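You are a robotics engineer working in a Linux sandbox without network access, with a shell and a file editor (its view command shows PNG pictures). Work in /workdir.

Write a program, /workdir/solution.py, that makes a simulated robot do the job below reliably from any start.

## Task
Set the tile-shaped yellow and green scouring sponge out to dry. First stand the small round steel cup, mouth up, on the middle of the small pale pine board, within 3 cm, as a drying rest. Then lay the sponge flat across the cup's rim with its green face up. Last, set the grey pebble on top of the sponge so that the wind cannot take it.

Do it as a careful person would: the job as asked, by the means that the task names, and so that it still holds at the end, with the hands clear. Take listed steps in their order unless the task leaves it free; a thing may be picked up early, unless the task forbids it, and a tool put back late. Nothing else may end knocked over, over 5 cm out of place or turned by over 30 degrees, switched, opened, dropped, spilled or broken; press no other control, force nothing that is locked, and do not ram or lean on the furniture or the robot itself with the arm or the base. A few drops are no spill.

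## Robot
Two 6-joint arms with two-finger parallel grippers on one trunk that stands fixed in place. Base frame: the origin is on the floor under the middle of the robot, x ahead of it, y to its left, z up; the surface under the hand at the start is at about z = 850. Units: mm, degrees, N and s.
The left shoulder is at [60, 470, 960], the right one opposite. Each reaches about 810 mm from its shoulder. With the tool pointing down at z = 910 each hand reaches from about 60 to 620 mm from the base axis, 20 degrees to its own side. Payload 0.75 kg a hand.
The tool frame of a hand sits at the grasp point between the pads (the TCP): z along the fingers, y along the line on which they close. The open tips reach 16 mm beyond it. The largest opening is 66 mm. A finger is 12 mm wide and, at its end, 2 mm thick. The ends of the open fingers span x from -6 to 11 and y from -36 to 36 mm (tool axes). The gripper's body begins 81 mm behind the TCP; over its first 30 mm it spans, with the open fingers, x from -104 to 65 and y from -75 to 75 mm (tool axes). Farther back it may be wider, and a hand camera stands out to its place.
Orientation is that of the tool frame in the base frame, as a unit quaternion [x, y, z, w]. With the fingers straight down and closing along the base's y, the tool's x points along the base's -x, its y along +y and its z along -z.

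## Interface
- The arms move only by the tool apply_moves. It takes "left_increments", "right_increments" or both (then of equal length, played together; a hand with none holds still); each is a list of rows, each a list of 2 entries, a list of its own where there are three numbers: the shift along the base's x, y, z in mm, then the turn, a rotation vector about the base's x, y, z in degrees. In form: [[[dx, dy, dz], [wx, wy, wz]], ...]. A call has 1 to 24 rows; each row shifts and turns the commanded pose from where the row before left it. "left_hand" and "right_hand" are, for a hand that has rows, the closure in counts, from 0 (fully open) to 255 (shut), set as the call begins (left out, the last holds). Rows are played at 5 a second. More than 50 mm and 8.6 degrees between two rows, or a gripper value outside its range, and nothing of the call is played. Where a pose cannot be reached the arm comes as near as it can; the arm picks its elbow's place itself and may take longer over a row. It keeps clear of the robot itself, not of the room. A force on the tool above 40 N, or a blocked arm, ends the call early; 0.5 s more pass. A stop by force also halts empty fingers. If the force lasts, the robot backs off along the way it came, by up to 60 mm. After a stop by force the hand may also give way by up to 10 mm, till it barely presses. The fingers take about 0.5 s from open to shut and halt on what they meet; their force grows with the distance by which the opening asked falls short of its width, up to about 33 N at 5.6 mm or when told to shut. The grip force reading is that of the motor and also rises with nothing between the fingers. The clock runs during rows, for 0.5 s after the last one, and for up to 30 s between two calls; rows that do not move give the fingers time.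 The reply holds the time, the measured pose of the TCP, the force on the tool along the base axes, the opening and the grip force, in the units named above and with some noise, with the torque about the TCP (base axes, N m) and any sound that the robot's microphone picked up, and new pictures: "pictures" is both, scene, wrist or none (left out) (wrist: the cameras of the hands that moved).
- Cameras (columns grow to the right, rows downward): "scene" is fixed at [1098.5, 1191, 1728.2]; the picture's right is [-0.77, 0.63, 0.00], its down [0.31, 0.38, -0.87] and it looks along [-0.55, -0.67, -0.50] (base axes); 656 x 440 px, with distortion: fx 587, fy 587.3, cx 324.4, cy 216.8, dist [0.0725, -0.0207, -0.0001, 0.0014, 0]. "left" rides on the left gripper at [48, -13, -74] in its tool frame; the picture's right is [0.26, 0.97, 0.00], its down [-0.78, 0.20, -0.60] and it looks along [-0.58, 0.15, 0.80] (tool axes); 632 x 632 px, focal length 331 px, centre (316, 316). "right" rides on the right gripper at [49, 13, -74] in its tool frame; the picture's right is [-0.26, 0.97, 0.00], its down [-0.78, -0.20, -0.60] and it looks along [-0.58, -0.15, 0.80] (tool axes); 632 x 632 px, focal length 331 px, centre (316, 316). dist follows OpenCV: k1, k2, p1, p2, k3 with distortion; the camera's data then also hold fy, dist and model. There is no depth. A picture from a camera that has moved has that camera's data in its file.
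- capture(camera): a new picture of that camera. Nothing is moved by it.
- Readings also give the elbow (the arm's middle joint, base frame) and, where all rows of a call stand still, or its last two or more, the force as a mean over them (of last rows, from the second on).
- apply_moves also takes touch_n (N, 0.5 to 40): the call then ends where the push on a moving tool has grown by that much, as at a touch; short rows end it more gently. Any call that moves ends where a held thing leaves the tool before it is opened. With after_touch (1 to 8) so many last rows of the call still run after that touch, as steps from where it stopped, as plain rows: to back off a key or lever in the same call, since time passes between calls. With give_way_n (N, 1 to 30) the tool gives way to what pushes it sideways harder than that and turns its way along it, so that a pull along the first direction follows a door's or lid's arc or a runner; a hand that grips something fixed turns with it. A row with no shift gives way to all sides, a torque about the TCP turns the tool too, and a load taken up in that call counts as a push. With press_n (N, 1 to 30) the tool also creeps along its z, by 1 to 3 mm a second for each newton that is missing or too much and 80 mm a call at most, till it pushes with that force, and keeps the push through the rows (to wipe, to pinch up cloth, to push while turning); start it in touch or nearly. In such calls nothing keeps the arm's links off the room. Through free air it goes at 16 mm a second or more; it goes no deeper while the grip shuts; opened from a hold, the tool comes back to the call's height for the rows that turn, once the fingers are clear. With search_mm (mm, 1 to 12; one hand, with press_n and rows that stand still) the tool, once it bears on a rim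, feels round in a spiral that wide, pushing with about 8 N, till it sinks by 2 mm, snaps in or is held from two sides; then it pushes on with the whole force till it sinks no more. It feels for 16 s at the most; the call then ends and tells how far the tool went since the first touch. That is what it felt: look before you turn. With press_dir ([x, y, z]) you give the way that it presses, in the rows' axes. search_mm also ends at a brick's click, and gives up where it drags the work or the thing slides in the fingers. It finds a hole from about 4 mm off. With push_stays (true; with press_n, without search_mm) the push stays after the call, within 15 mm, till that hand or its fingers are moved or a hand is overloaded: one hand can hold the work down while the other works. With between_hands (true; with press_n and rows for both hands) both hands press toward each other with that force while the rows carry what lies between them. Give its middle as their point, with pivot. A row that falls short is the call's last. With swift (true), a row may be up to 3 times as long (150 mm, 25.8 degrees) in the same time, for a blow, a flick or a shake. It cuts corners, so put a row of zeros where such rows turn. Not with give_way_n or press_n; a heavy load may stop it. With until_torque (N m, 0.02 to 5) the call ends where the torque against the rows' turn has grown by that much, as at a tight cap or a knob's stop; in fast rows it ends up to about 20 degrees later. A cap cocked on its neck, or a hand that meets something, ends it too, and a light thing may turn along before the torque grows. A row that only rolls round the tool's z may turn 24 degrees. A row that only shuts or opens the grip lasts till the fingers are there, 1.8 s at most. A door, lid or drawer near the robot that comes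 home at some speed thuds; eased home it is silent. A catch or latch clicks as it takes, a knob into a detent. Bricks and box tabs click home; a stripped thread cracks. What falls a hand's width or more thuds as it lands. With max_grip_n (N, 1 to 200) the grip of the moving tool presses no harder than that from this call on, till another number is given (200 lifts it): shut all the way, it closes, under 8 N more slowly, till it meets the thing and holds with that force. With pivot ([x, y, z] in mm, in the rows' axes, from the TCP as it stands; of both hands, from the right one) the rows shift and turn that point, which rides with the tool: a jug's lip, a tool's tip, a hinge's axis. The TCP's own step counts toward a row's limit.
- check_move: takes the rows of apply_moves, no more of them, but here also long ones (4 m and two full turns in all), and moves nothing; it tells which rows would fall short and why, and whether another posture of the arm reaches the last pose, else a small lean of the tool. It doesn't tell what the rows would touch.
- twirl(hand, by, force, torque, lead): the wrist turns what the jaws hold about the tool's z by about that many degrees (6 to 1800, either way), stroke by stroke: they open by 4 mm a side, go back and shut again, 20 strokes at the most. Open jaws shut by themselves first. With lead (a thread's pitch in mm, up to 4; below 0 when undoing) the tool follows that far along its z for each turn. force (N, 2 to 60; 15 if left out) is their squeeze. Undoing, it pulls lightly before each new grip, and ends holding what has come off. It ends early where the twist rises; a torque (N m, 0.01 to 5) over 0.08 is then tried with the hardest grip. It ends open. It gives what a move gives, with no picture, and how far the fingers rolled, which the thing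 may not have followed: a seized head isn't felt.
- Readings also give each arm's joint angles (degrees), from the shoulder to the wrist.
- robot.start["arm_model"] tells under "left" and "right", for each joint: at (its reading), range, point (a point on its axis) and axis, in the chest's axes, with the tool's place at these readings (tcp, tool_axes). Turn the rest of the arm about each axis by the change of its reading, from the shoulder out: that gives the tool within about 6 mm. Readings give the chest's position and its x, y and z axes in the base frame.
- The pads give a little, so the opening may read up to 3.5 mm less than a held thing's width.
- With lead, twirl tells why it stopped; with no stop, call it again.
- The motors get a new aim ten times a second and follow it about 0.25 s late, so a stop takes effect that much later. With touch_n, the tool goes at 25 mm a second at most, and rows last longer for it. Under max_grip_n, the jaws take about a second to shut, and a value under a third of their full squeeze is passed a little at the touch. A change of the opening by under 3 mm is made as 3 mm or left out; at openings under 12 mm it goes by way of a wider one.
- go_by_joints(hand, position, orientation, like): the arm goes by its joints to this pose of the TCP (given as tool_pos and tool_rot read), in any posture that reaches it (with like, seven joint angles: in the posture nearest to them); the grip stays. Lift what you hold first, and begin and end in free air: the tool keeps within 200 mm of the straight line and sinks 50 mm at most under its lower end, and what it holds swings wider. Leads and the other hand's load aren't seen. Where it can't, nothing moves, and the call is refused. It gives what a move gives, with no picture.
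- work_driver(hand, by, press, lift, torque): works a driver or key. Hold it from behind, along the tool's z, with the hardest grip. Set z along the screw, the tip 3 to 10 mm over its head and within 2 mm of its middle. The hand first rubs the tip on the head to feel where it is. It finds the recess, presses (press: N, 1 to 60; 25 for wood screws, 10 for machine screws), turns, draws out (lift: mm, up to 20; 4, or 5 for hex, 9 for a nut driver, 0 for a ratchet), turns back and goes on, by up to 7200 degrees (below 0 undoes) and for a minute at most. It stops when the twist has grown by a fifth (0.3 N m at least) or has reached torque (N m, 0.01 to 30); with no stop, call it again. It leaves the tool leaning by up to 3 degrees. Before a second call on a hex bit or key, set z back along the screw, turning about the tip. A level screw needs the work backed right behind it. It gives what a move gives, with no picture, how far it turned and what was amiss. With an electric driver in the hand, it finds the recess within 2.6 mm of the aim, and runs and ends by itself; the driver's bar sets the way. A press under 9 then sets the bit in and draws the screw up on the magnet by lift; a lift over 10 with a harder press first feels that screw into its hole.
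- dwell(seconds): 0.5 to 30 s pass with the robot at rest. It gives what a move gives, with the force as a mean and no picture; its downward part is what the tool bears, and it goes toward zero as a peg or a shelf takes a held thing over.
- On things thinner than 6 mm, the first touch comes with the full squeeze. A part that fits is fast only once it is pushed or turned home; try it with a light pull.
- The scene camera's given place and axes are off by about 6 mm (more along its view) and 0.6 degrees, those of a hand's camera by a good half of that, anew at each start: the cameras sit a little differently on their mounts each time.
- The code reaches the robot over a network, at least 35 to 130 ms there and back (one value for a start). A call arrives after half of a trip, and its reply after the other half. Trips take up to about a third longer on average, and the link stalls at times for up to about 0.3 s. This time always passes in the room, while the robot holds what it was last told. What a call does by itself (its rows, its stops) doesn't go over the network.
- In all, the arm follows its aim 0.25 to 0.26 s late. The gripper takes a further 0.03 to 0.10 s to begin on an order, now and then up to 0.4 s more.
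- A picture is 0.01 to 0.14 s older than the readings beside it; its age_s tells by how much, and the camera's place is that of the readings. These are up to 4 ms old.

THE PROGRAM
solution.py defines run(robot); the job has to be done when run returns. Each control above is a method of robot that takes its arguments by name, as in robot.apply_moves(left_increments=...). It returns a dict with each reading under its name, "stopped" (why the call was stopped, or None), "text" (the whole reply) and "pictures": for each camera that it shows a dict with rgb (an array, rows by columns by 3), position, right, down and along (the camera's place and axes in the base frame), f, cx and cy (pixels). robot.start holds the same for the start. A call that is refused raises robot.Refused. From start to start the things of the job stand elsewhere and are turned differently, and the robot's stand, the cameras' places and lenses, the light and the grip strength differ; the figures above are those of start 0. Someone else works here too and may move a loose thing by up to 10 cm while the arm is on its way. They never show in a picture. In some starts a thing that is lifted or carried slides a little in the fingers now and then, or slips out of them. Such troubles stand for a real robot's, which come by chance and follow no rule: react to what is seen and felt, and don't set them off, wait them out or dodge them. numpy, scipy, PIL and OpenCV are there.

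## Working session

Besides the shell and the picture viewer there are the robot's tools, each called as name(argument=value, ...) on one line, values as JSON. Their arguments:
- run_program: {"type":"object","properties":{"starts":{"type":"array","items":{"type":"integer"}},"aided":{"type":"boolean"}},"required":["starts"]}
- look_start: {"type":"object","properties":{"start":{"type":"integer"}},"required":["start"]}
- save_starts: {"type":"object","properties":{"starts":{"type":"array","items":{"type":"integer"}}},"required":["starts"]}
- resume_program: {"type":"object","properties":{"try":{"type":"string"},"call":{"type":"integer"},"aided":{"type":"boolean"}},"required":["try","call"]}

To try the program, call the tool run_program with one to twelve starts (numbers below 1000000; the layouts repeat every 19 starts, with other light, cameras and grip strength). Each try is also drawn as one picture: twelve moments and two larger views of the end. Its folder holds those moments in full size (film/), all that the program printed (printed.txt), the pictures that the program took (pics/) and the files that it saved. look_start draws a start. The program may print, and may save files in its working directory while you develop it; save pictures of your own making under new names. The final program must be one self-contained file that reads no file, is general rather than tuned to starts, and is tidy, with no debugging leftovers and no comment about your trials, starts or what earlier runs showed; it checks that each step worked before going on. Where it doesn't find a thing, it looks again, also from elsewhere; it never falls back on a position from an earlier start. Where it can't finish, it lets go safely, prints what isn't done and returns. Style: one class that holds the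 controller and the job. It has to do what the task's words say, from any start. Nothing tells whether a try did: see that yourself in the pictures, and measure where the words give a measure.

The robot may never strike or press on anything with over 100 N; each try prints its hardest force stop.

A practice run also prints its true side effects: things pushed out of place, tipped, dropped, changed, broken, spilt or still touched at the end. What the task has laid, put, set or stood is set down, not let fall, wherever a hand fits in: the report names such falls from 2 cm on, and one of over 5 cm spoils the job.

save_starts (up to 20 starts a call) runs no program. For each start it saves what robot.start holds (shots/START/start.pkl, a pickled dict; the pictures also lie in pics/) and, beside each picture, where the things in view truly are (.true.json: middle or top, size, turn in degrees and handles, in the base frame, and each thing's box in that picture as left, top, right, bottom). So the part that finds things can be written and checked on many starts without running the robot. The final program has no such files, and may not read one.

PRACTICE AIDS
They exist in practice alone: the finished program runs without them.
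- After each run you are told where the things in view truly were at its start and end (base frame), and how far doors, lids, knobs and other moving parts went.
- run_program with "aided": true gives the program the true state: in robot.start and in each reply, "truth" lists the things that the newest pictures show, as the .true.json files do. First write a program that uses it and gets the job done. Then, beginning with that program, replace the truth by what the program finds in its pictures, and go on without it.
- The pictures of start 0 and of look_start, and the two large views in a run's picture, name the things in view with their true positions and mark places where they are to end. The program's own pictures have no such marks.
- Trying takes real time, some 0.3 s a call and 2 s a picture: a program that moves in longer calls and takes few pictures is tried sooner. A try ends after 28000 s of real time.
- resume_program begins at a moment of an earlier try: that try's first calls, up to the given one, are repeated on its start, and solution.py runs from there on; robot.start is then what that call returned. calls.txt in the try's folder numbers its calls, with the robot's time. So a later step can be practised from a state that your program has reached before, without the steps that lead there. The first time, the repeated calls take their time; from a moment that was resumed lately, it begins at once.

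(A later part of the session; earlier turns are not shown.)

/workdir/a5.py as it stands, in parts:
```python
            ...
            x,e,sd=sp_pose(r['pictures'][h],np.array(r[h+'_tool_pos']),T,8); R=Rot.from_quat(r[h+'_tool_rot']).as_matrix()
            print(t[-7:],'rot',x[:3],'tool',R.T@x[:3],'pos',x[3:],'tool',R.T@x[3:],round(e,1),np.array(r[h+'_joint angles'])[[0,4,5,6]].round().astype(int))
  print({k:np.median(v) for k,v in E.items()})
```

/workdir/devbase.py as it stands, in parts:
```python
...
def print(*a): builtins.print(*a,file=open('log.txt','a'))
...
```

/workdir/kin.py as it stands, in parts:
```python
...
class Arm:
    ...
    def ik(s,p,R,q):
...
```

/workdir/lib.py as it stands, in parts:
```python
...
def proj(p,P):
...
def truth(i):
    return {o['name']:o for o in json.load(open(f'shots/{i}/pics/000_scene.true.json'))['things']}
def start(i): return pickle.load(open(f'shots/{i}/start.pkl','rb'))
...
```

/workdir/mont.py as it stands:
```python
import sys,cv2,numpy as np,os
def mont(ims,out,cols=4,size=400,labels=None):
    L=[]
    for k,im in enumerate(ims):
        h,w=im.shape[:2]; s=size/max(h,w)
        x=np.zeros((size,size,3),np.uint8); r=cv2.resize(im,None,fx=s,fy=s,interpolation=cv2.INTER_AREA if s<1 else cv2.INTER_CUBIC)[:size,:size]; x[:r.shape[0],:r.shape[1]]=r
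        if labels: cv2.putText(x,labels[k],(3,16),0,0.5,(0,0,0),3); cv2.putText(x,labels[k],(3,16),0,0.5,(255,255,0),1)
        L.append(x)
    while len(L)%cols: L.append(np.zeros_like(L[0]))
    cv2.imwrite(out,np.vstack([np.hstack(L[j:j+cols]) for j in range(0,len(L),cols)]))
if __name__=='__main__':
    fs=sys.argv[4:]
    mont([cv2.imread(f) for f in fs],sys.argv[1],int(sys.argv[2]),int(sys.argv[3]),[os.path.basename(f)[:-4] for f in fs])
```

View /workdir/pics/a.png

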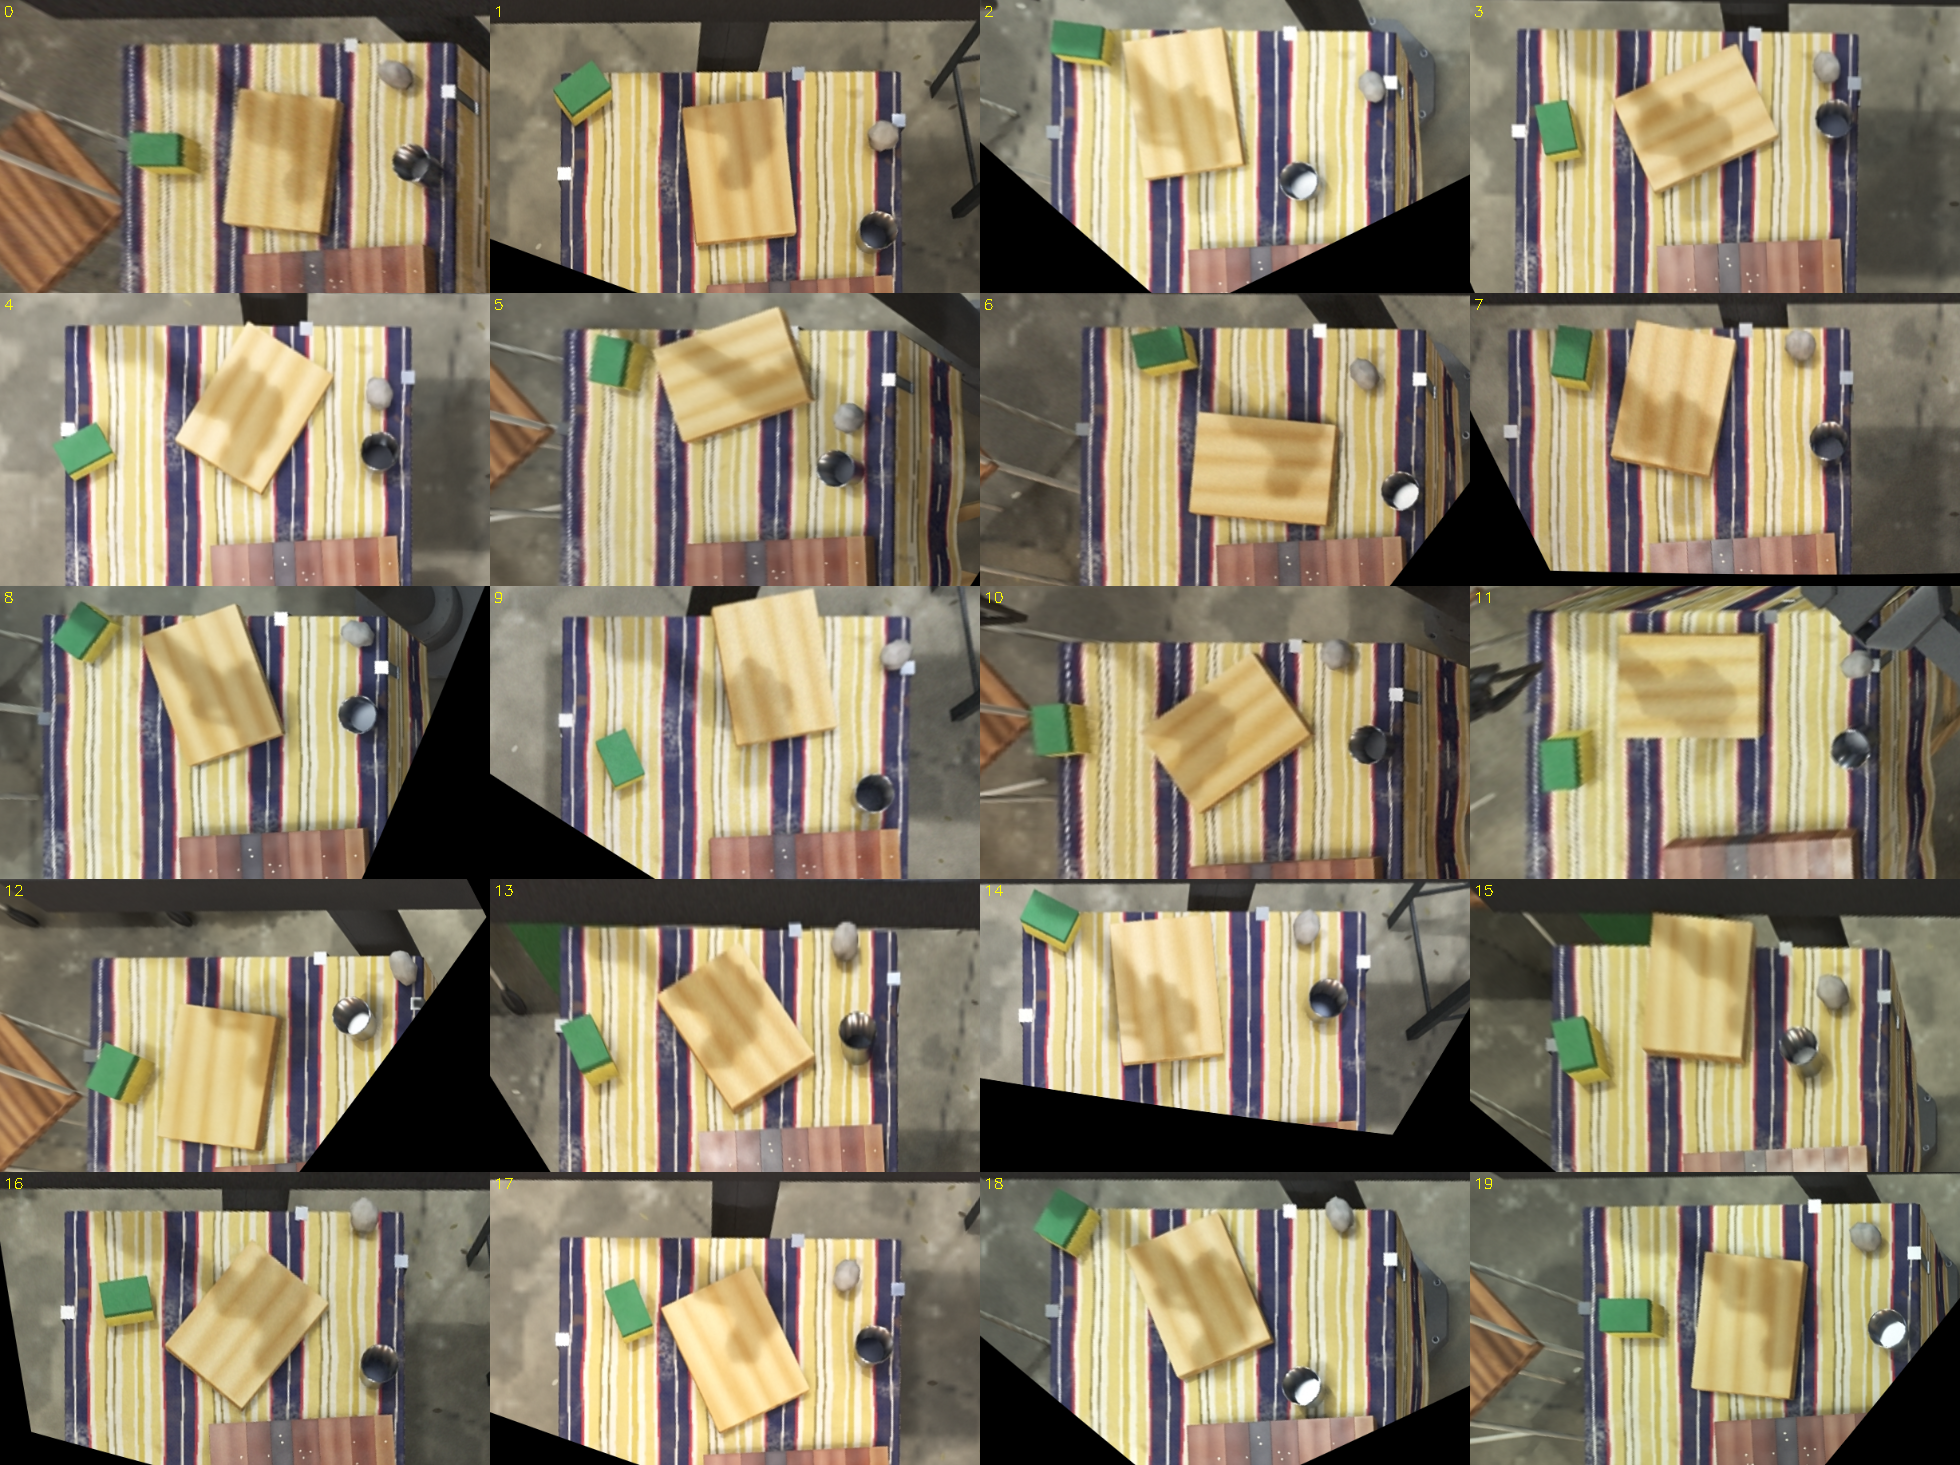

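```bash
cd /workdir; python3 -c "
from lib import *
L=pickle.load(open('runs/003_start0/log.pkl','rb'))
ims=[];lb=[]
for t,r in L[1:]:
    for c,p in r['pictures'].items():
        if c!='scene': ims.append(p['rgb'][...,::-1]); lb.append(t+' '+c+' %.0f'%r[c+'_grip_width'])
mont(ims,'pics/b.png',6,300,lb)
T=[truth(i) for i in range(19)]
print([int(np.hypot(t['pine board']['centre'][0]-60,t['pine board']['centre'][1]-470)) for t in T])
print([int(np.hypot(t['pine board']['centre'][0]-60,t['pine board']['centre'][1]+470)) for t in T])
"; cat aided1.py | head -70; ls runs runs/003_start0
```

```text
[667, 707, 703, 692, 634, 641, 679, 694, 679, 569, 691, 649, 788, 676, 740, 674, 685, 723, 695]
[677, 655, 524, 570, 606, 517, 719, 530, 532, 598, 631, 552, 649, 628, 508, 548, 645, 667, 565]
SH={'left':np.array([60,470,960.]),'right':np.array([60,-470,960.])}
def head(h,c): v=np.array(c[:2])-SH[h][:2]; return np.degrees(np.arctan2(v[1],v[0]))
def fw(a): return np.array([np.cos(np.radians(a)),np.sin(np.radians(a)),0])
def wd(h,p,R): return np.linalg.norm(p-199.7*R[:,2]-SH[h])
def near(a,ref): return ref+(a-ref+90)%180-90
UP=np.array([0,0,1.])
class Job(Dev):
    def reach(s,h,p,R,tag,tol=1.5,n=3,**kw):
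        pics=kw.pop('pictures',None)
        if not hasattr(s,'off'): s.off={'left':np.zeros(3),'right':np.zeros(3)}
        for i in range(n):
            r=s.go(h,p+s.off[h],R,tag,**kw)
            e=p-s.pose(h)[0]
            if np.abs(e).max()<tol: break
            s.off[h]=np.clip(s.off[h]+e,-25,25)
        if pics:
            for c in ([h,'scene'] if pics=='both' else [h]):
                r=s.r.capture(camera=c); s.rec(tag,dict(s.last,pictures=r['pictures'],truth=r['truth']))
    def show(s,n): print('   ',{k:v for k,v in s.T[n].items() if k not in('box','size')})
    def move(s,h,n,grip,a0,dest,force):
        a1=head(h,dest)
        for t in range(0,51,5):
            if wd(h,grip(a0)+c0(s,n),tool_R(a0,t))<582 and wd(h,grip(a1)+dest+20*UP,tool_R(a1,t))<582: break
        print('==',n,'tilt',t,a0,a1)
        R=tool_R(a0,t); back=UP-fw(a0)*np.tan(np.radians(t))*.6
        g=grip(a0)+c0(s,n)
        s.off={'left':np.zeros(3),'right':np.zeros(3)}
        s.go(h,g+back*130-40*fw(a0),R,'hover',pictures='wrist',**{h+'_hand':0 if n!='pastry ring' else 60})
        g=grip(a0)+c0(s,n)
        s.reach(h,g+back*80,R,'mid',n=1,pictures='wrist'); s.off[h][2]=0
        g=grip(a0)+c0(s,n)
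        s.reach(h,g+back*40,R,'low',pictures='wrist')
        s.reach(h,g,R,'grip',pictures='wrist',step=15)
        s.go(h,s.cmd[h][0],R,'shut',still=6,max_grip_n=force,pictures='wrist',**{h+'_hand':255}); s.show(n)
        rel=s.pose(h)[0]-c0(s,n); print('rel',rel,grip(a0))
        s.off[h]=np.zeros(3)
        zc=max(g[2],(grip(a1)+dest)[2])+60
        s.go(h,[g[0],g[1],zc],R,'lift',pictures='wrist'); s.show(n)
        R=tool_R(a1,t); g=grip(a1)+dest
        s.go(h,[g[0],g[1],zc]-15*fw(a1),R,'over',pictures='both',step=25); s.show(n)
        s.reach(h,g+20*UP,R,'above',pictures='wrist'); s.show(n)
        p=s.cmd[h][0]
        for k in range(1,12):
            z0=s.pose(h)[0][2]
            s.go(h,p-UP*(10+4*k),R,'down')
            if z0-s.pose(h)[0][2]<1 and k>1: break
        s.go(h,s.cmd[h][0]+UP*8,R,'ease',pictures='wrist'); s.show(n)
        s.go(h,s.cmd[h][0],R,'open',still=3,pictures='wrist',**{h+'_hand':0 if n!='pastry ring' else 120}); s.show(n)
        s.go(h,s.cmd[h][0]+UP*60-15*fw(a1),R,'out',pictures='wrist'); s.show(n)
        s.go(h,s.cmd[h][0]+UP*60-120*fw(a1),tool_R(a1,10),'away',pictures='both',**{h+'_hand':0}); s.show(n)
        s.go(h,[330,400 if h=='left' else -400,1060],tool_R(0,0),'park',pictures='scene')
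def c0(s,n): return np.array(s.T[n]['centre'])
def run(robot):
    d=Job(robot)
    try:
        d.go('right',[330,-400,1060],tool_R(0,0),'park')
        n='pastry ring'
        d.move('left',n,lambda a:fw(a-90)*32+UP*10,head('left',c0(d,n)),c0(d,'pine board')+UP*23.5,15)
        n='scouring sponge'; k=np.array(d.T[n]['corners']); e=k[1]-k[0]
        if np.linalg.norm(e)<70: e=k[2]-k[1]
        a=near(np.degrees(np.arctan2(e[1],e[0])),head('right',c0(d,n)))
        d.move('right',n,lambda a:UP*8-12*fw(a),a,c0(d,'pastry ring')+UP*31,10)
        n='cloth weight'
        a=near(d.T[n]['yaw'],head('left',c0(d,n)))
        d.move('left',n,lambda a:UP*3,a,c0(d,'scouring sponge')+UP*32,20)
    finally: d.save()
runs:
002_start0
003_start0
004_start12
004_start16
004_start2
004_start4
004_start7
004_start9

runs/003_start0:
calls.txt
film
film.png
log.pkl
pics
printed.txt
solution.py
```

View /workdir/pics/b.png

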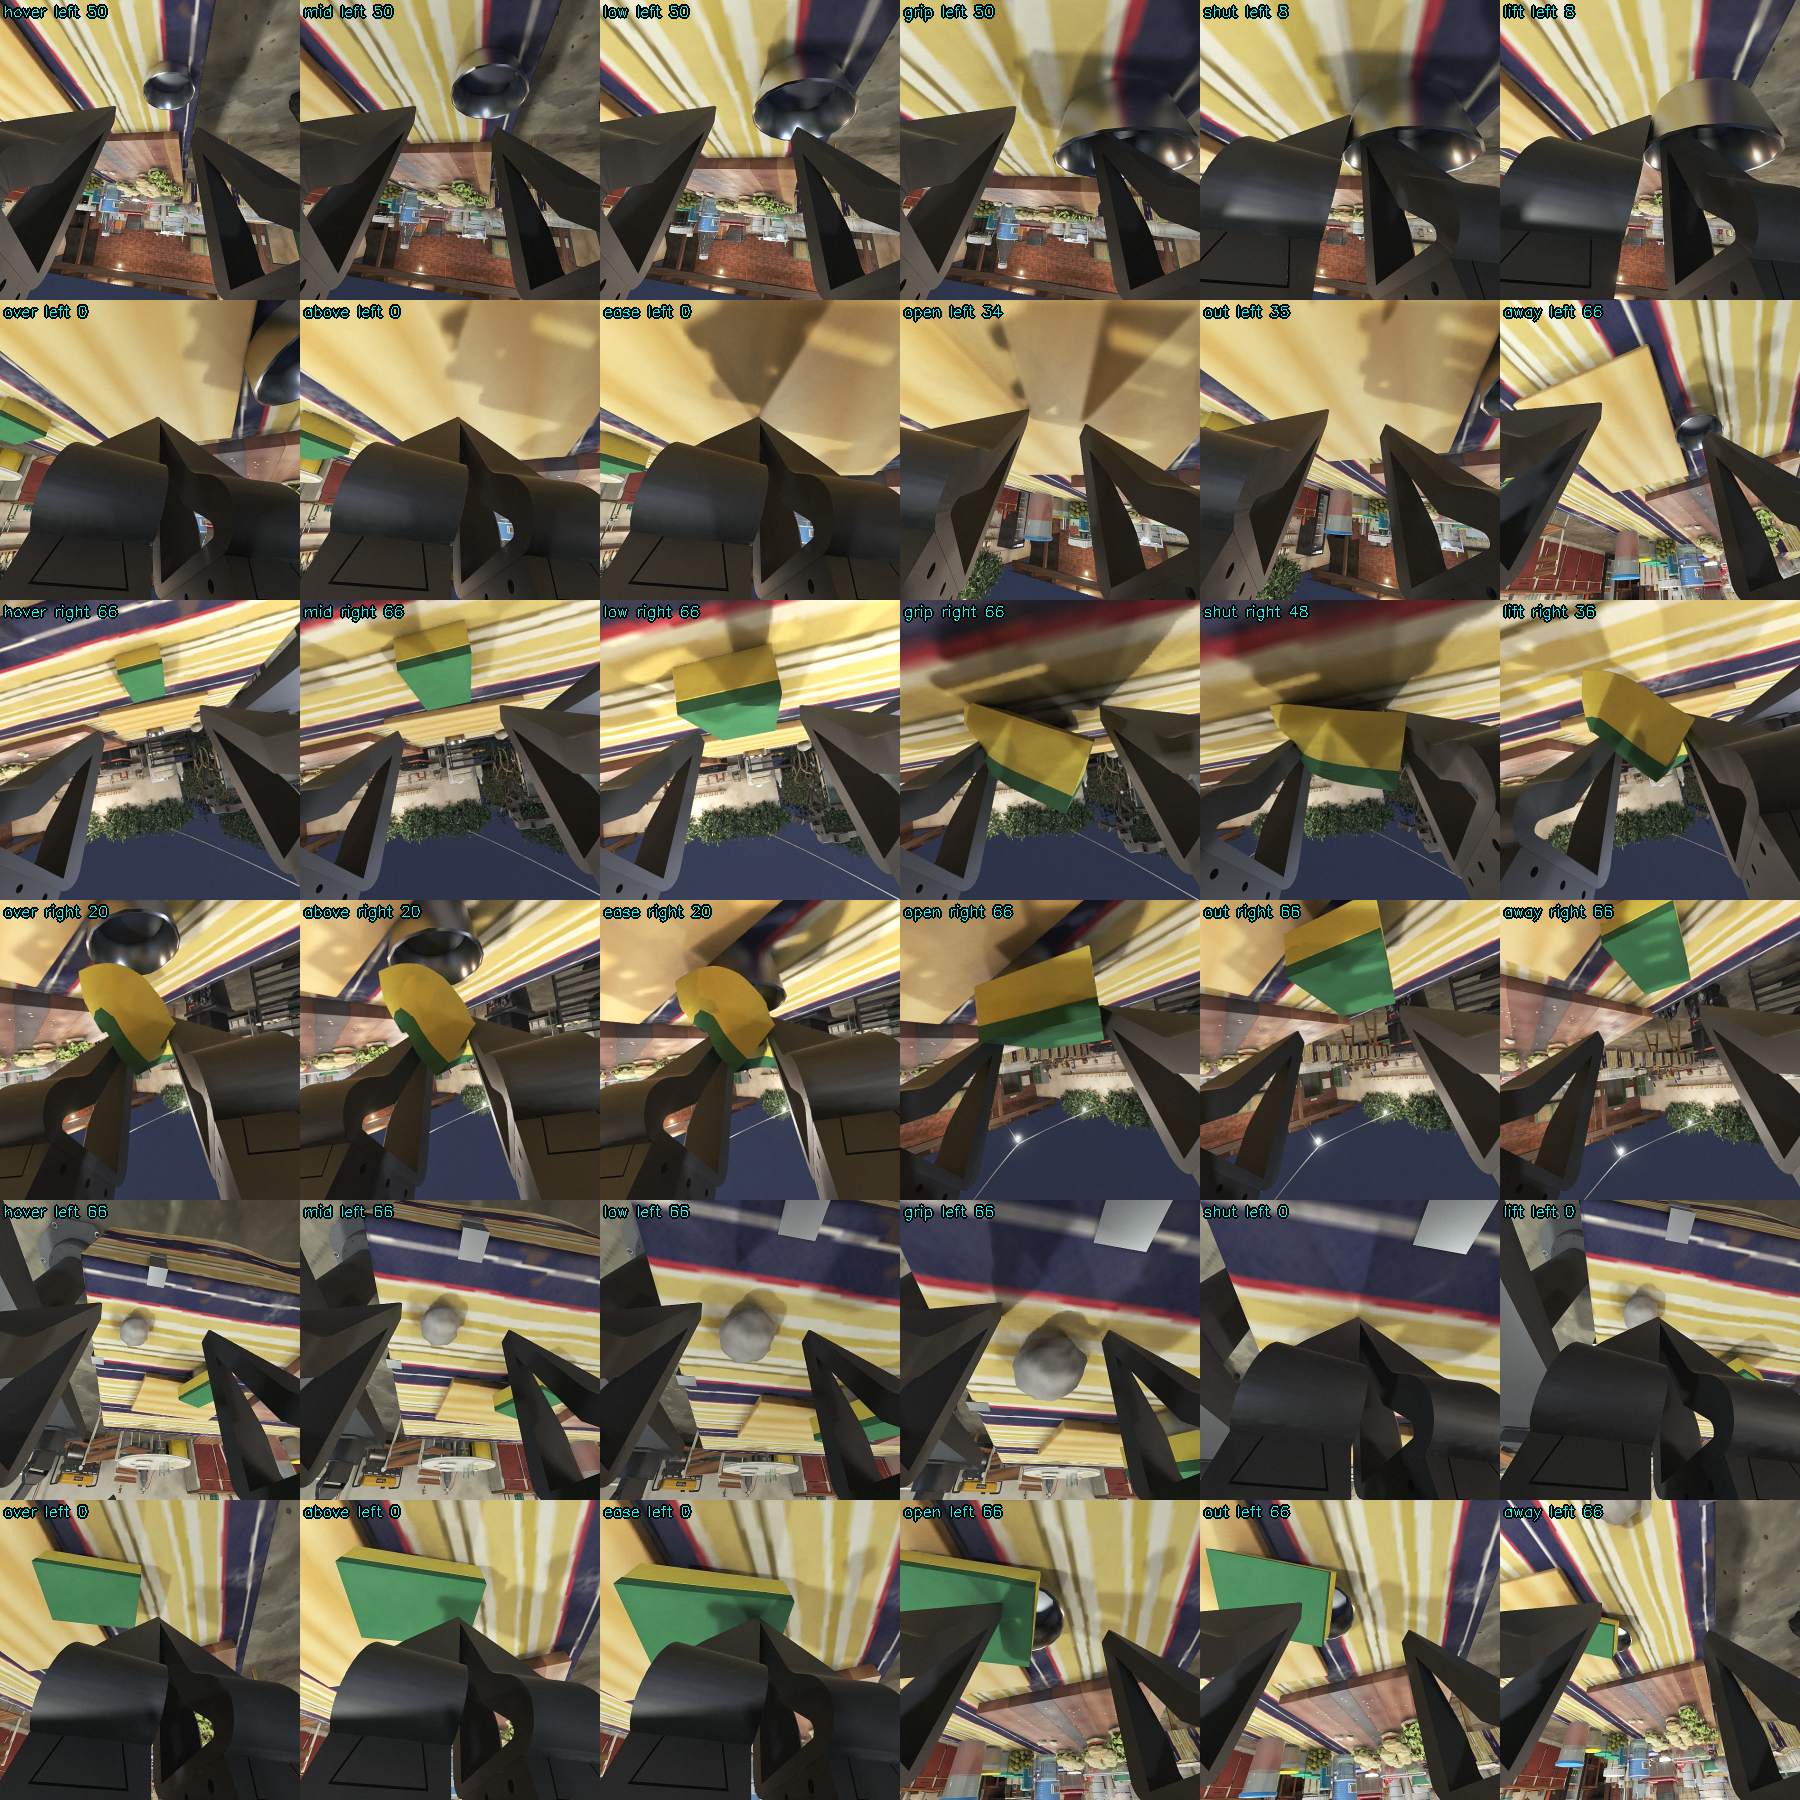

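```bash
cd /workdir; cat > a8.py <<'E'
from lib import *
from kin import Arm
import glob,matplotlib
matplotlib.use('Agg'); import matplotlib.pyplot as plt
np.set_printoptions(suppress=True,linewidth=200,precision=2)
fs=['runs/003_start0','runs/004_start2','runs/004_start7','runs/004_start12']
fig,ax=plt.subplots(8,6,figsize=(18,16))
for i,d in enumerate(fs):
    L=pickle.load(open(d+'/log.pkl','rb'))
    for k,h in enumerate(('left','right')):
        A=Arm(L[0][1],h); qp=np.array(L[0][1][h+'_joint angles'])[A.k]; D=[];E=[]
        for t,r in L[1:]:
            if r['stopped']: break
            q=np.array(r[h+'_joint angles'])[A.k]; qc=A.ik(*r['cmd'][h],q)
            if np.abs(q-qp).max()>.15: D.append(q-qp);E.append(q-qc)
            qp=q
        D,E=np.array(D),np.array(E)
        for j in range(6):
            if len(D): ax[2*i+k,j].scatter(np.arcsinh(D[:,j]*2),E[:,j],c=range(len(D)),s=14); ax[2*i+k,j].grid(); ax[2*i+k,j].set_ylim(-3,3)
plt.tight_layout(); plt.savefig('pics/a.png',dpi=80)
E
python3 a8.py; python3 -c "
from lib import *
m=start(0)['arm_model']['left']
for k,v in m.items(): print(k,v)"
```

```text
at [-49.74, 2.85, 0.0, 80.53, -0.04, 98.68, -49.78]
range [[-175.0, 175.0], [-104.0, 70.0], [0.0, 0.0], [2.0, 178.0], [-175.0, 175.0], [-105.0, 126.0], [-175.0, 175.0]]
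point [[60.0, 470.0, -48.0], [60.0, 470.0, 0.0], [60.0, 470.0, 0.0], [108.1, 526.8, 296.7], [236.5, 678.4, 319.7], [300.7, 754.2, 331.2], [298.2, 751.3, 226.5]]
axis [[0.0, 0.0, -1.0], [-0.7631, 0.6463, 0.0], [0.0, 0.0, 0.0], [-0.7631, 0.6463, 0.0], [-0.642, -0.758, -0.1152], [-0.7632, 0.6462, 0.0006], [0.0238, 0.0272, 0.9993]]
slides [False, False, False, False, False, False, False]
tcp [296.0, 748.8, 131.6]
tool_axes [[-0.9997, 0.0001, 0.023], [-0.0005, 0.9996, -0.0272], [-0.023, -0.0272, -0.9994]]Traceback (most recent call last):
  File "/workdir/a8.py", line 3, in <module>
    import glob,matplotlib
ModuleNotFoundError: No module named 'matplotlib'
```

```bash
cd /workdir; cat > a8.py <<'E'
from lib import *
from kin import Arm
import sys
np.set_printoptions(suppress=True,linewidth=200,precision=2)
fs=['runs/003_start0','runs/004_start2','runs/004_start7','runs/004_start12']
rows=[]
for i,d in enumerate(fs):
    L=pickle.load(open(d+'/log.pkl','rb'))
    for k,h in enumerate(('left','right')):
        A=Arm(L[0][1],h); qp=np.array(L[0][1][h+'_joint angles'])[A.k]; D=[];E=[]
        for t,r in L[1:]:
            if r['stopped']: break
            q=np.array(r[h+'_joint angles'])[A.k]; qc=A.ik(*r['cmd'][h],q)
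            if np.abs(q-qp).max()>.15: D.append(q-qp);E.append(q-qc)
            qp=q
        D,E=np.array(D),np.array(E); row=[]
        for j in range(6):
            im=np.full((180,280,3),255,np.uint8)
            for g in range(-3,4): cv2.line(im,(0,90-g*28),(280,90-g*28),(200,200,200) if g else (0,0,0))
            cv2.line(im,(140,0),(140,180),(0,0,0)); cv2.rectangle(im,(0,0),(279,179),(255,0,0))
            for n,(x,y) in enumerate(zip(D,E)): cv2.circle(im,(int(140+25*np.arcsinh(x[j]*2)),int(90-28*y[j])),3,(255-n*10,0,n*10),-1)
            row.append(im)
        rows.append(np.hstack(row))
cv2.imwrite('pics/a.png',np.vstack(rows))
E
python3 a8.py
```

```text
(no output)
```

View /workdir/pics/a.png

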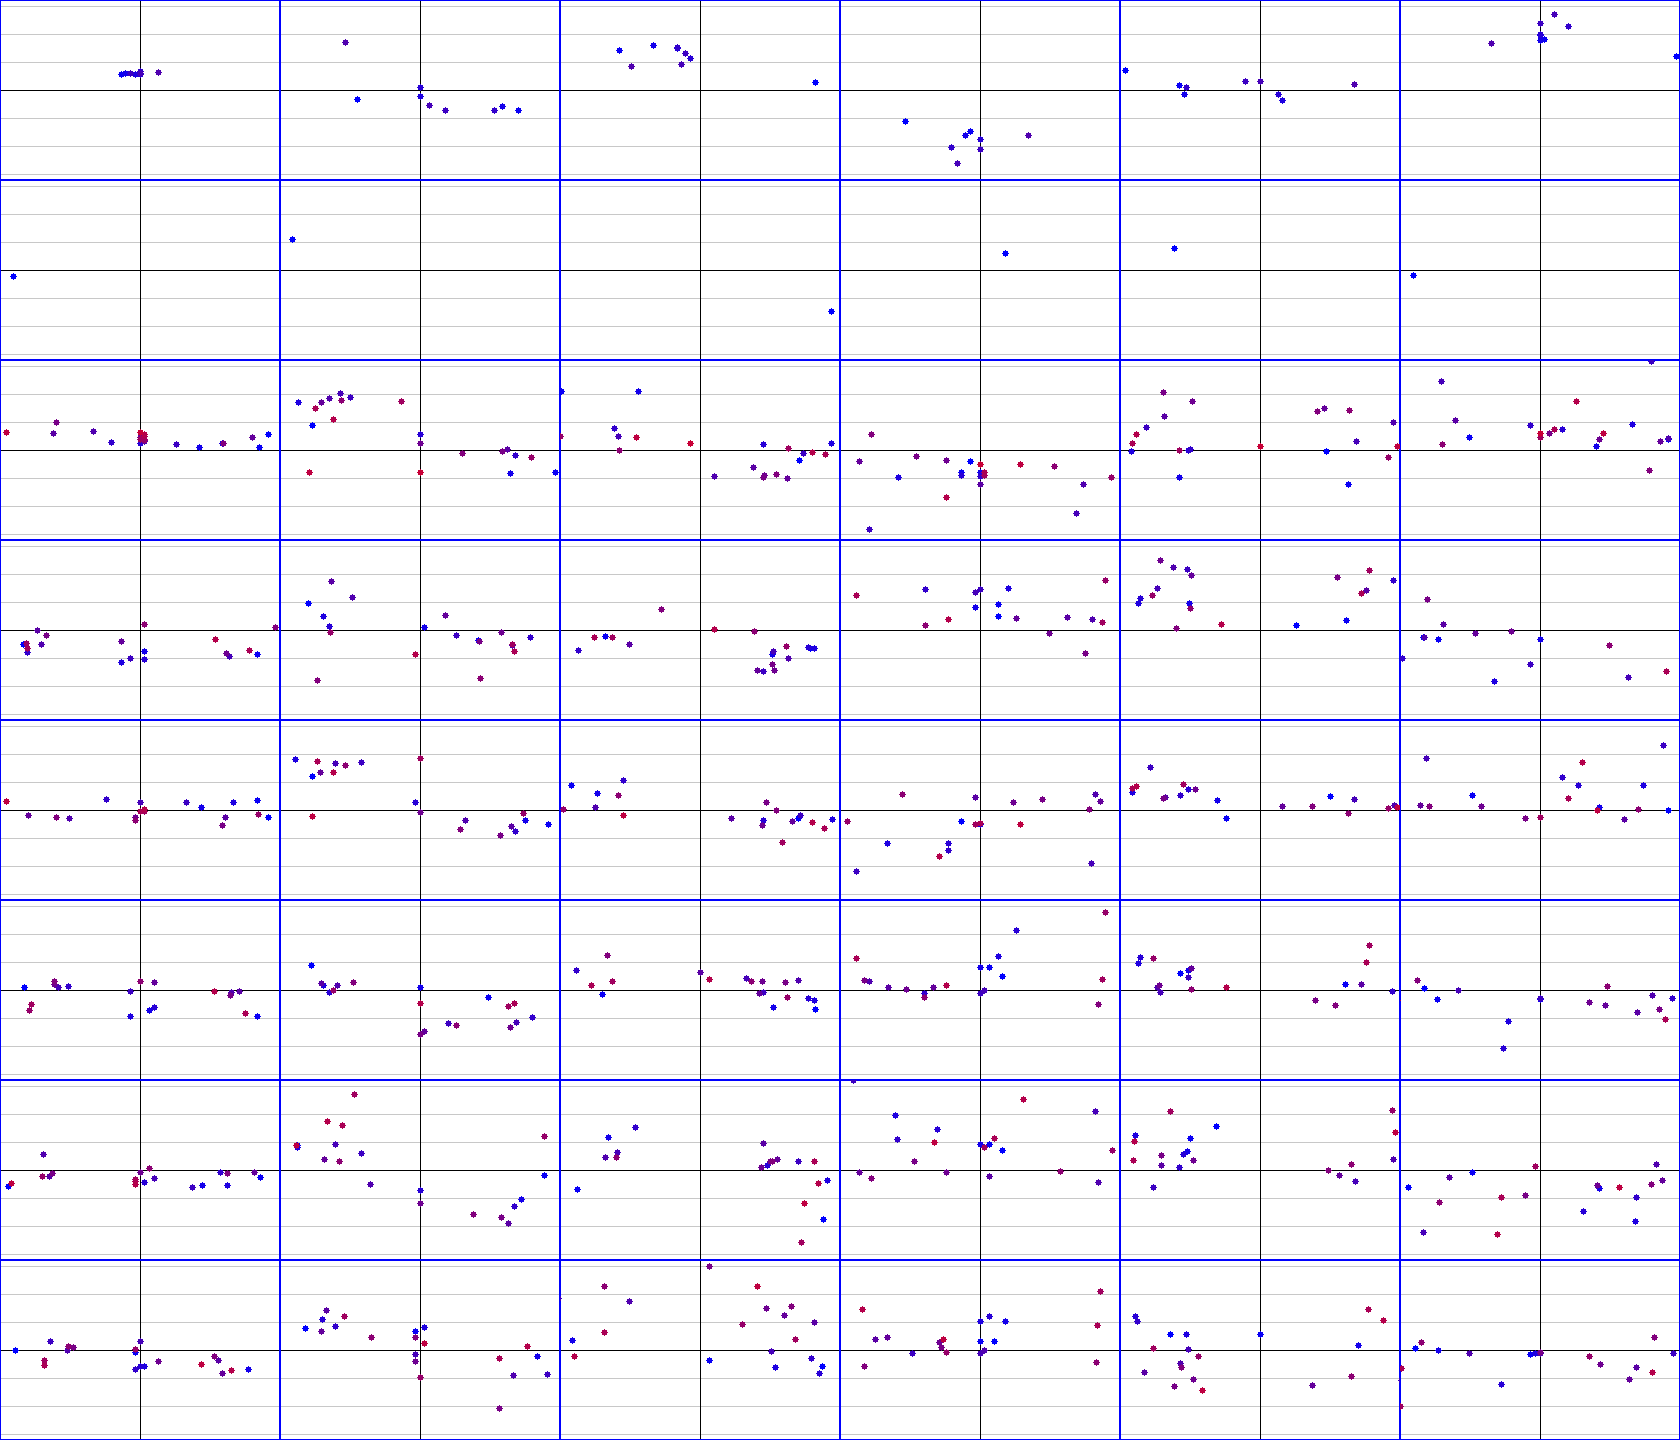

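```bash
cd /workdir; python3 - <<'E'
s=open('a8.py').read()
s=s.replace("qc=A.ik(*r['cmd'][h],q)","J=A.fk(q,True)[2]; pc,Rc=r['cmd'][h]; qc=q+np.linalg.solve(J,np.r_[pc-r[h+'_tool_pos'],Rot.from_matrix(Rc@Rot.from_quat(r[h+'_tool_rot']).as_matrix().T).as_rotvec(degrees=True)])")
open('a8.py','w').write(s)
E
python3 a8.py; sed -n 1,45p runs/003_start0/printed.txt | cut -c1-170
```

```text
park right t 2.8 cmd [ 330. -400. 1060.] err [4.  2.1 3.1] [0.5 0.5 0. ] F [14.6, 5.1, 4.4] w 66.0 0.0 
== pastry ring tilt 30 -21.022059089573915 -43.90762810529722
hover left t 6.6 cmd [ 466.1  279.6 1005. ] err [-2.7  2.6 -0.3] [0.8 0.3 0.5] F [-9.2, 5.1, -1.0] w 50.0 0.0 
mid left t 8.0 cmd [519.7 259.1 955. ] err [-7.2  1.9 -2.6] [0.8 0.4 0.5] F [-11.0, 3.5, 0.7] w 50.0 0.0 
low left t 9.2 cmd [539.7 252.2 915. ] err [-7.4  1.5 -4.4] [0.9 0.4 0.2] F [-11.7, 6.3, 1.1] w 50.0 0.0 
low left t 10.2 cmd [540.  252.6 919.4] err [-6.4  1.  -6.1] [0.8 0.4 0.3] F [-10.8, 5.0, -2.3] w 50.0 0.0 
low left t 11.1 cmd [539.  253.1 921.1] err [-5.6  0.8 -7.5] [1.  0.6 0.3] F [-8.2, 3.6, -3.0] w 50.0 0.0 
grip left t 12.6 cmd [551.9 248.1 881.1] err [-7.8  0.8 -1.9] [0.8 0.4 0.3] F [-12.5, 5.4, 3.0] w 50.0 0.0 
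grip left t 13.6 cmd [553.4 248.3 876.9] err [-7.4  1.1 -1.4] [1.  0.4 0.4] F [-12.6, 5.7, 2.2] w 50.0 0.0 
shut left t 17.7 cmd [553.4 248.3 876.9] err [-5.1  1.3 -0.8] [1.1 0.1 0.3] F [-5.6, 3.2, 3.1] w 8.2 13.1 
    {'name': 'pastry ring', 'centre': [559.0, 273.0, 865.0], 'yaw': -58.0, 'tilt': 0, 'foot_top_z': [850.0, 881.0]}
rel [-10.7 -23.4  11.1] [-11.47927536 -29.8701563   10.        ]
lift left t 19.6 cmd [545.5 249.1 950.5] err [ -5.8  -0.3 -20.7] [1.7 2.  0.1] F [0.7, 0.3, -9.1] w 8.0 25.0 
    {'name': 'pastry ring', 'centre': [551.0, 273.0, 919.0], 'yaw': -58.0, 'tilt': 1, 'foot_top_z': [903.0, 935.0]}
over left t 22.5 cmd [508.   -5.7 950.5] err [ 6.4 52.6 -3.6] [ 1.1 -0.1  5.3] F [-2.3, 4.1, -0.7] w 0.0 14.9 stopped in row 9 (left hand): the held thing left the tool; 
    {'name': 'pastry ring', 'centre': [550.0, 132.0, 873.0], 'yaw': -81.0, 'tilt': 15, 'foot_top_z': [847.0, 899.0]}
above left t 23.7 cmd [518.8 -16.1 910.5] err [ 5.1 53.6  1.9] [ 1.2 -0.2  5.2] F [-15.3, 14.9, 0.2] w 0.0 15.5 
above left t 24.7 cmd [513.7 -41.1 908.6] err [ 5.7 53.7  1.7] [ 0.8 -0.4  5.2] F [-15.8, 19.3, -1.1] w 0.0 14.8 
above left t 25.7 cmd [513.1 -41.1 908.8] err [ 6.  53.5  1.5] [ 0.8 -0.4  5.2] F [-15.4, 17.3, -2.6] w 0.0 15.1 
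    {'name': 'pastry ring', 'centre': [550.0, 132.0, 873.0], 'yaw': -81.0, 'tilt': 15, 'foot_top_z': [847.0, 899.0]}
down left t 26.7 cmd [513.1 -41.1 894.8] err [ 6.8 52.1  6.4] [ 0.6 -0.6  5.2] F [3.6, -2.4, 5.8] w 0.0 14.7 
down left t 27.7 cmd [513.1 -41.1 890.8] err [ 6.4 52.2  5.4] [ 0.5 -0.6  5. ] F [2.7, -3.7, 5.3] w 0.0 15.3 
down left t 28.6 cmd [513.1 -41.1 886.8] err [ 6.7 52.   6.2] [ 0.5 -0.7  5. ] F [2.6, -3.1, 6.2] w 0.0 14.8 
down left t 29.6 cmd [513.1 -41.1 882.8] err [ 5.8 52.4  5.5] [ 0.5 -0.6  5. ] F [3.2, -4.0, 5.5] w 0.0 15.1 
down left t 30.6 cmd [513.1 -41.1 878.8] err [ 6.1 52.2  6.1] [ 0.6 -0.7  5.2] F [2.1, -3.6, 6.3] w 0.0 14.6 
down left t 31.6 cmd [513.1 -41.1 874.8] err [ 7.1 51.6 10. ] [ 0.2 -1.1  5. ] F [9.3, -10.1, 10.5] w 0.0 14.7 
ease left t 32.5 cmd [513.1 -41.1 882.8] err [ 7.  51.7  2.2] [ 0.3 -1.1  5.1] F [5.7, -6.3, 1.7] w 0.0 15.3 
    {'name': 'pastry ring', 'centre': [550.0, 132.0, 873.0], 'yaw': -81.0, 'tilt': 15, 'foot_top_z': [847.0, 899.0]}
open left t 34.1 cmd [513.1 -41.1 882.8] err [11.3 57.4  3.2] [ 0.2 -1.   5.6] F [16.6, -13.7, 7.3] w 34.5 0.1 
    {'name': 'pastry ring', 'centre': [549.0, 128.0, 865.0], 'yaw': -83.0, 'tilt': 0, 'foot_top_z': [850.0, 881.0]}
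out left t 35.3 cmd [502.3 -30.7 942.8] err [  6.8  54.7 -20.5] [1.7 0.6 5.4] F [16.8, -17.0, -1.0] w 35.0 0.2 
    {'name': 'pastry ring', 'centre': [549.0, 128.0, 865.0], 'yaw': -83.0, 'tilt': 0, 'foot_top_z': [850.0, 881.0]}
away left t 36.9 cmd [ 415.9   52.6 1002.8] err [11.4 48.5 -8.2] [ 3.  -1.   4.6] F [11.7, -12.8, 0.4] w 66.0 0.0 
    {'name': 'pastry ring', 'centre': [549.0, 128.0, 865.0], 'yaw': -83.0, 'tilt': 0, 'foot_top_z': [850.0, 881.0]}
park left t 39.9 cmd [ 330.  400. 1060.] err [ 9.  51.5  6.2] [3.3 0.3 3.7] F [11.3, -2.2, 2.6] w 66.0 0.1 
== scouring sponge tilt 50 90.0 50.72624914754257
hover right t 43.7 cmd [ 528. -356. 1003.] err [-1.6  0.3 -0.3] [-0.4  1.6  0.3] F [-18.7, 2.4, -2.9] w 66.0 0.0 
mid right t 45.1 cmd [ 528.  -280.2  953. ] err [ 0.9 -1.4  4.9] [-0.3  0.8  0.5] F [2.9, -0.9, 6.2] w 66.0 0.1 
low right t 46.3 cmd [ 527.1 -250.2  913. ] err [2.8 0.4 5. ] [-0.3  0.8  0.5] F [3.2, -1.6, 5.9] w 66.0 0.1 
low right t 47.3 cmd [ 525.2 -252.   908. ] err [1.4 1.9 3.9] [-0.3  0.9  0.8] F [4.6, 0.0, 5.4] w 66.0 0.1 
low right t 48.3 cmd [ 526.6 -253.5  909.1] err [0.2 2.6 1.9] [-0.3  0.9  0.7] F [-10.3, -0.5, 2.2] w 66.0 0.0 
grip right t 49.9 cmd [ 527.8 -225.6  871.1] err [ 4.7 -5.9  9.3] [ 0.   0.2 -0.5] F [-2.0, -5.4, 7.5] w 66.0 0.0 
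grip right t 50.9 cmd [ 523.3 -217.1  863.7] err [  9.2 -10.3  14. ] [ 0.3 -0.  -0.9] F [13.6, -7.4, 13.8] w 66.0 0.2 
grip right t 51.9 cmd [ 518.8 -212.7  859. ] err [ 13.7 -15.2  18.8] [ 0.5 -0.4 -1.7] F [13.6, -12.6, 17.1] w 66.0 0.2 
shut right t 55.6 cmd [ 518.8 -212.7  859. ] err [ 10.7 -12.4  18.3] [ 0.6 -0.1 -1.6] F [-5.8, -12.5, 15.3] w 48.0 7.7 
```

View /workdir/pics/a.png

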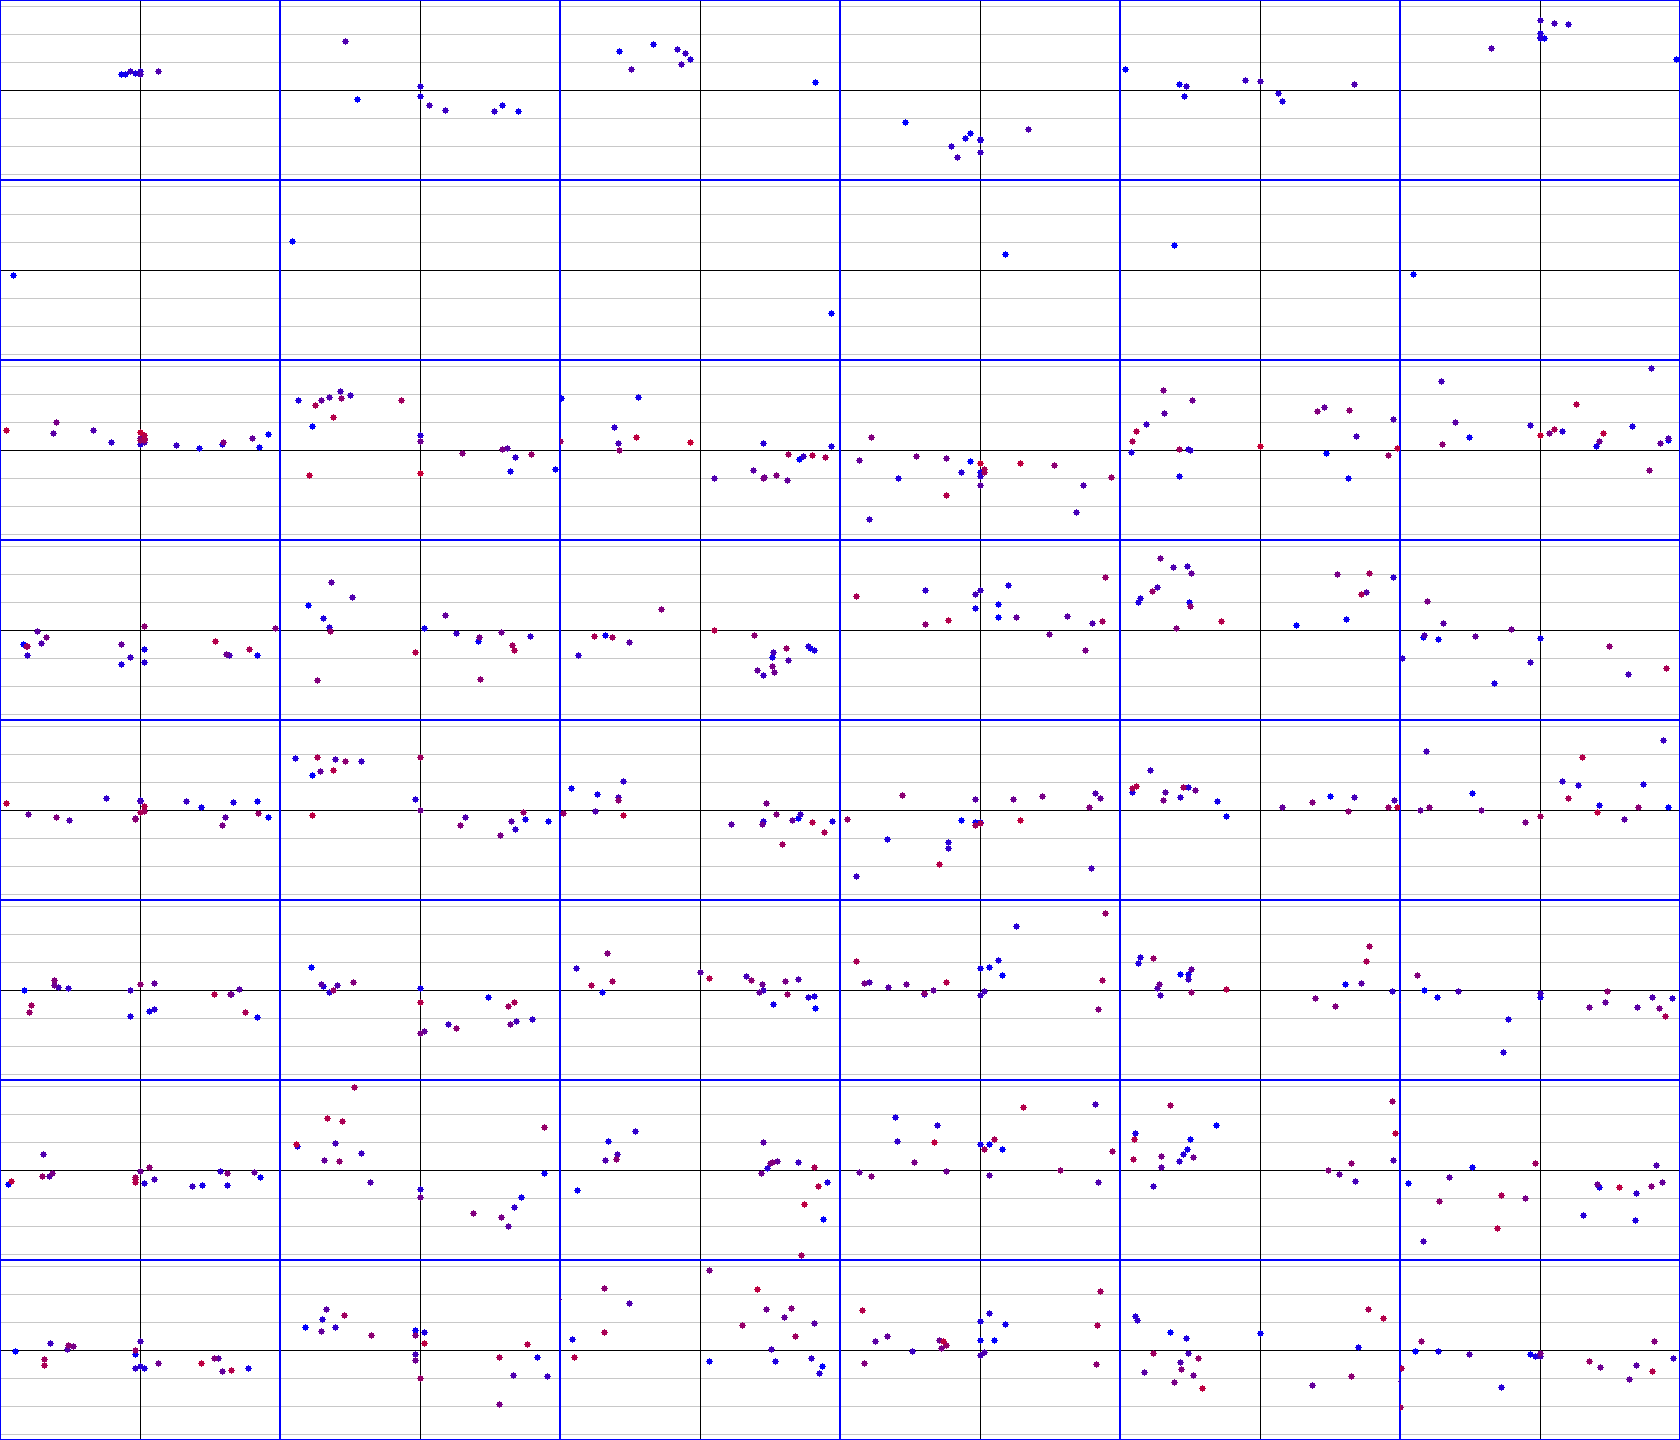

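```bash
cd /workdir; cat > a9.py <<'E'
from lib import *
import glob
ims=[];lb=[]
for d in ['runs/004_start2','runs/004_start7','runs/004_start9','runs/004_start16']:
    L=pickle.load(open(d+'/log.pkl','rb')); T={o['name']:o for o in L[0][1]['truth']}
    for t,r in L[1:]:
        for o in r.get('truth') or []: T[o['name']]=o
        if t in('pastry ring|0|55','pastry ring|30|110','pastry ring|30|55','cloth weight|0|50','cloth weight|30|110','cloth weight|30|50'):
            p=r['pictures']['left']; c=np.array(T[t.split('|')[0]]['centre'])+[0,0,8*(t[0]=='p')]; u=proj(p,c)[0]; s=int(331*55/np.linalg.norm(c-p['position']))
            ims.append(cv2.getRectSubPix(p['rgb'],(2*s,2*s),tuple(map(float,u)))[...,::-1]); lb.append(d[-2:]+t[-7:])
mont(ims,'pics/a.png',6,320,lb)
E
python3 a9.py
```

```text
(no output)
```

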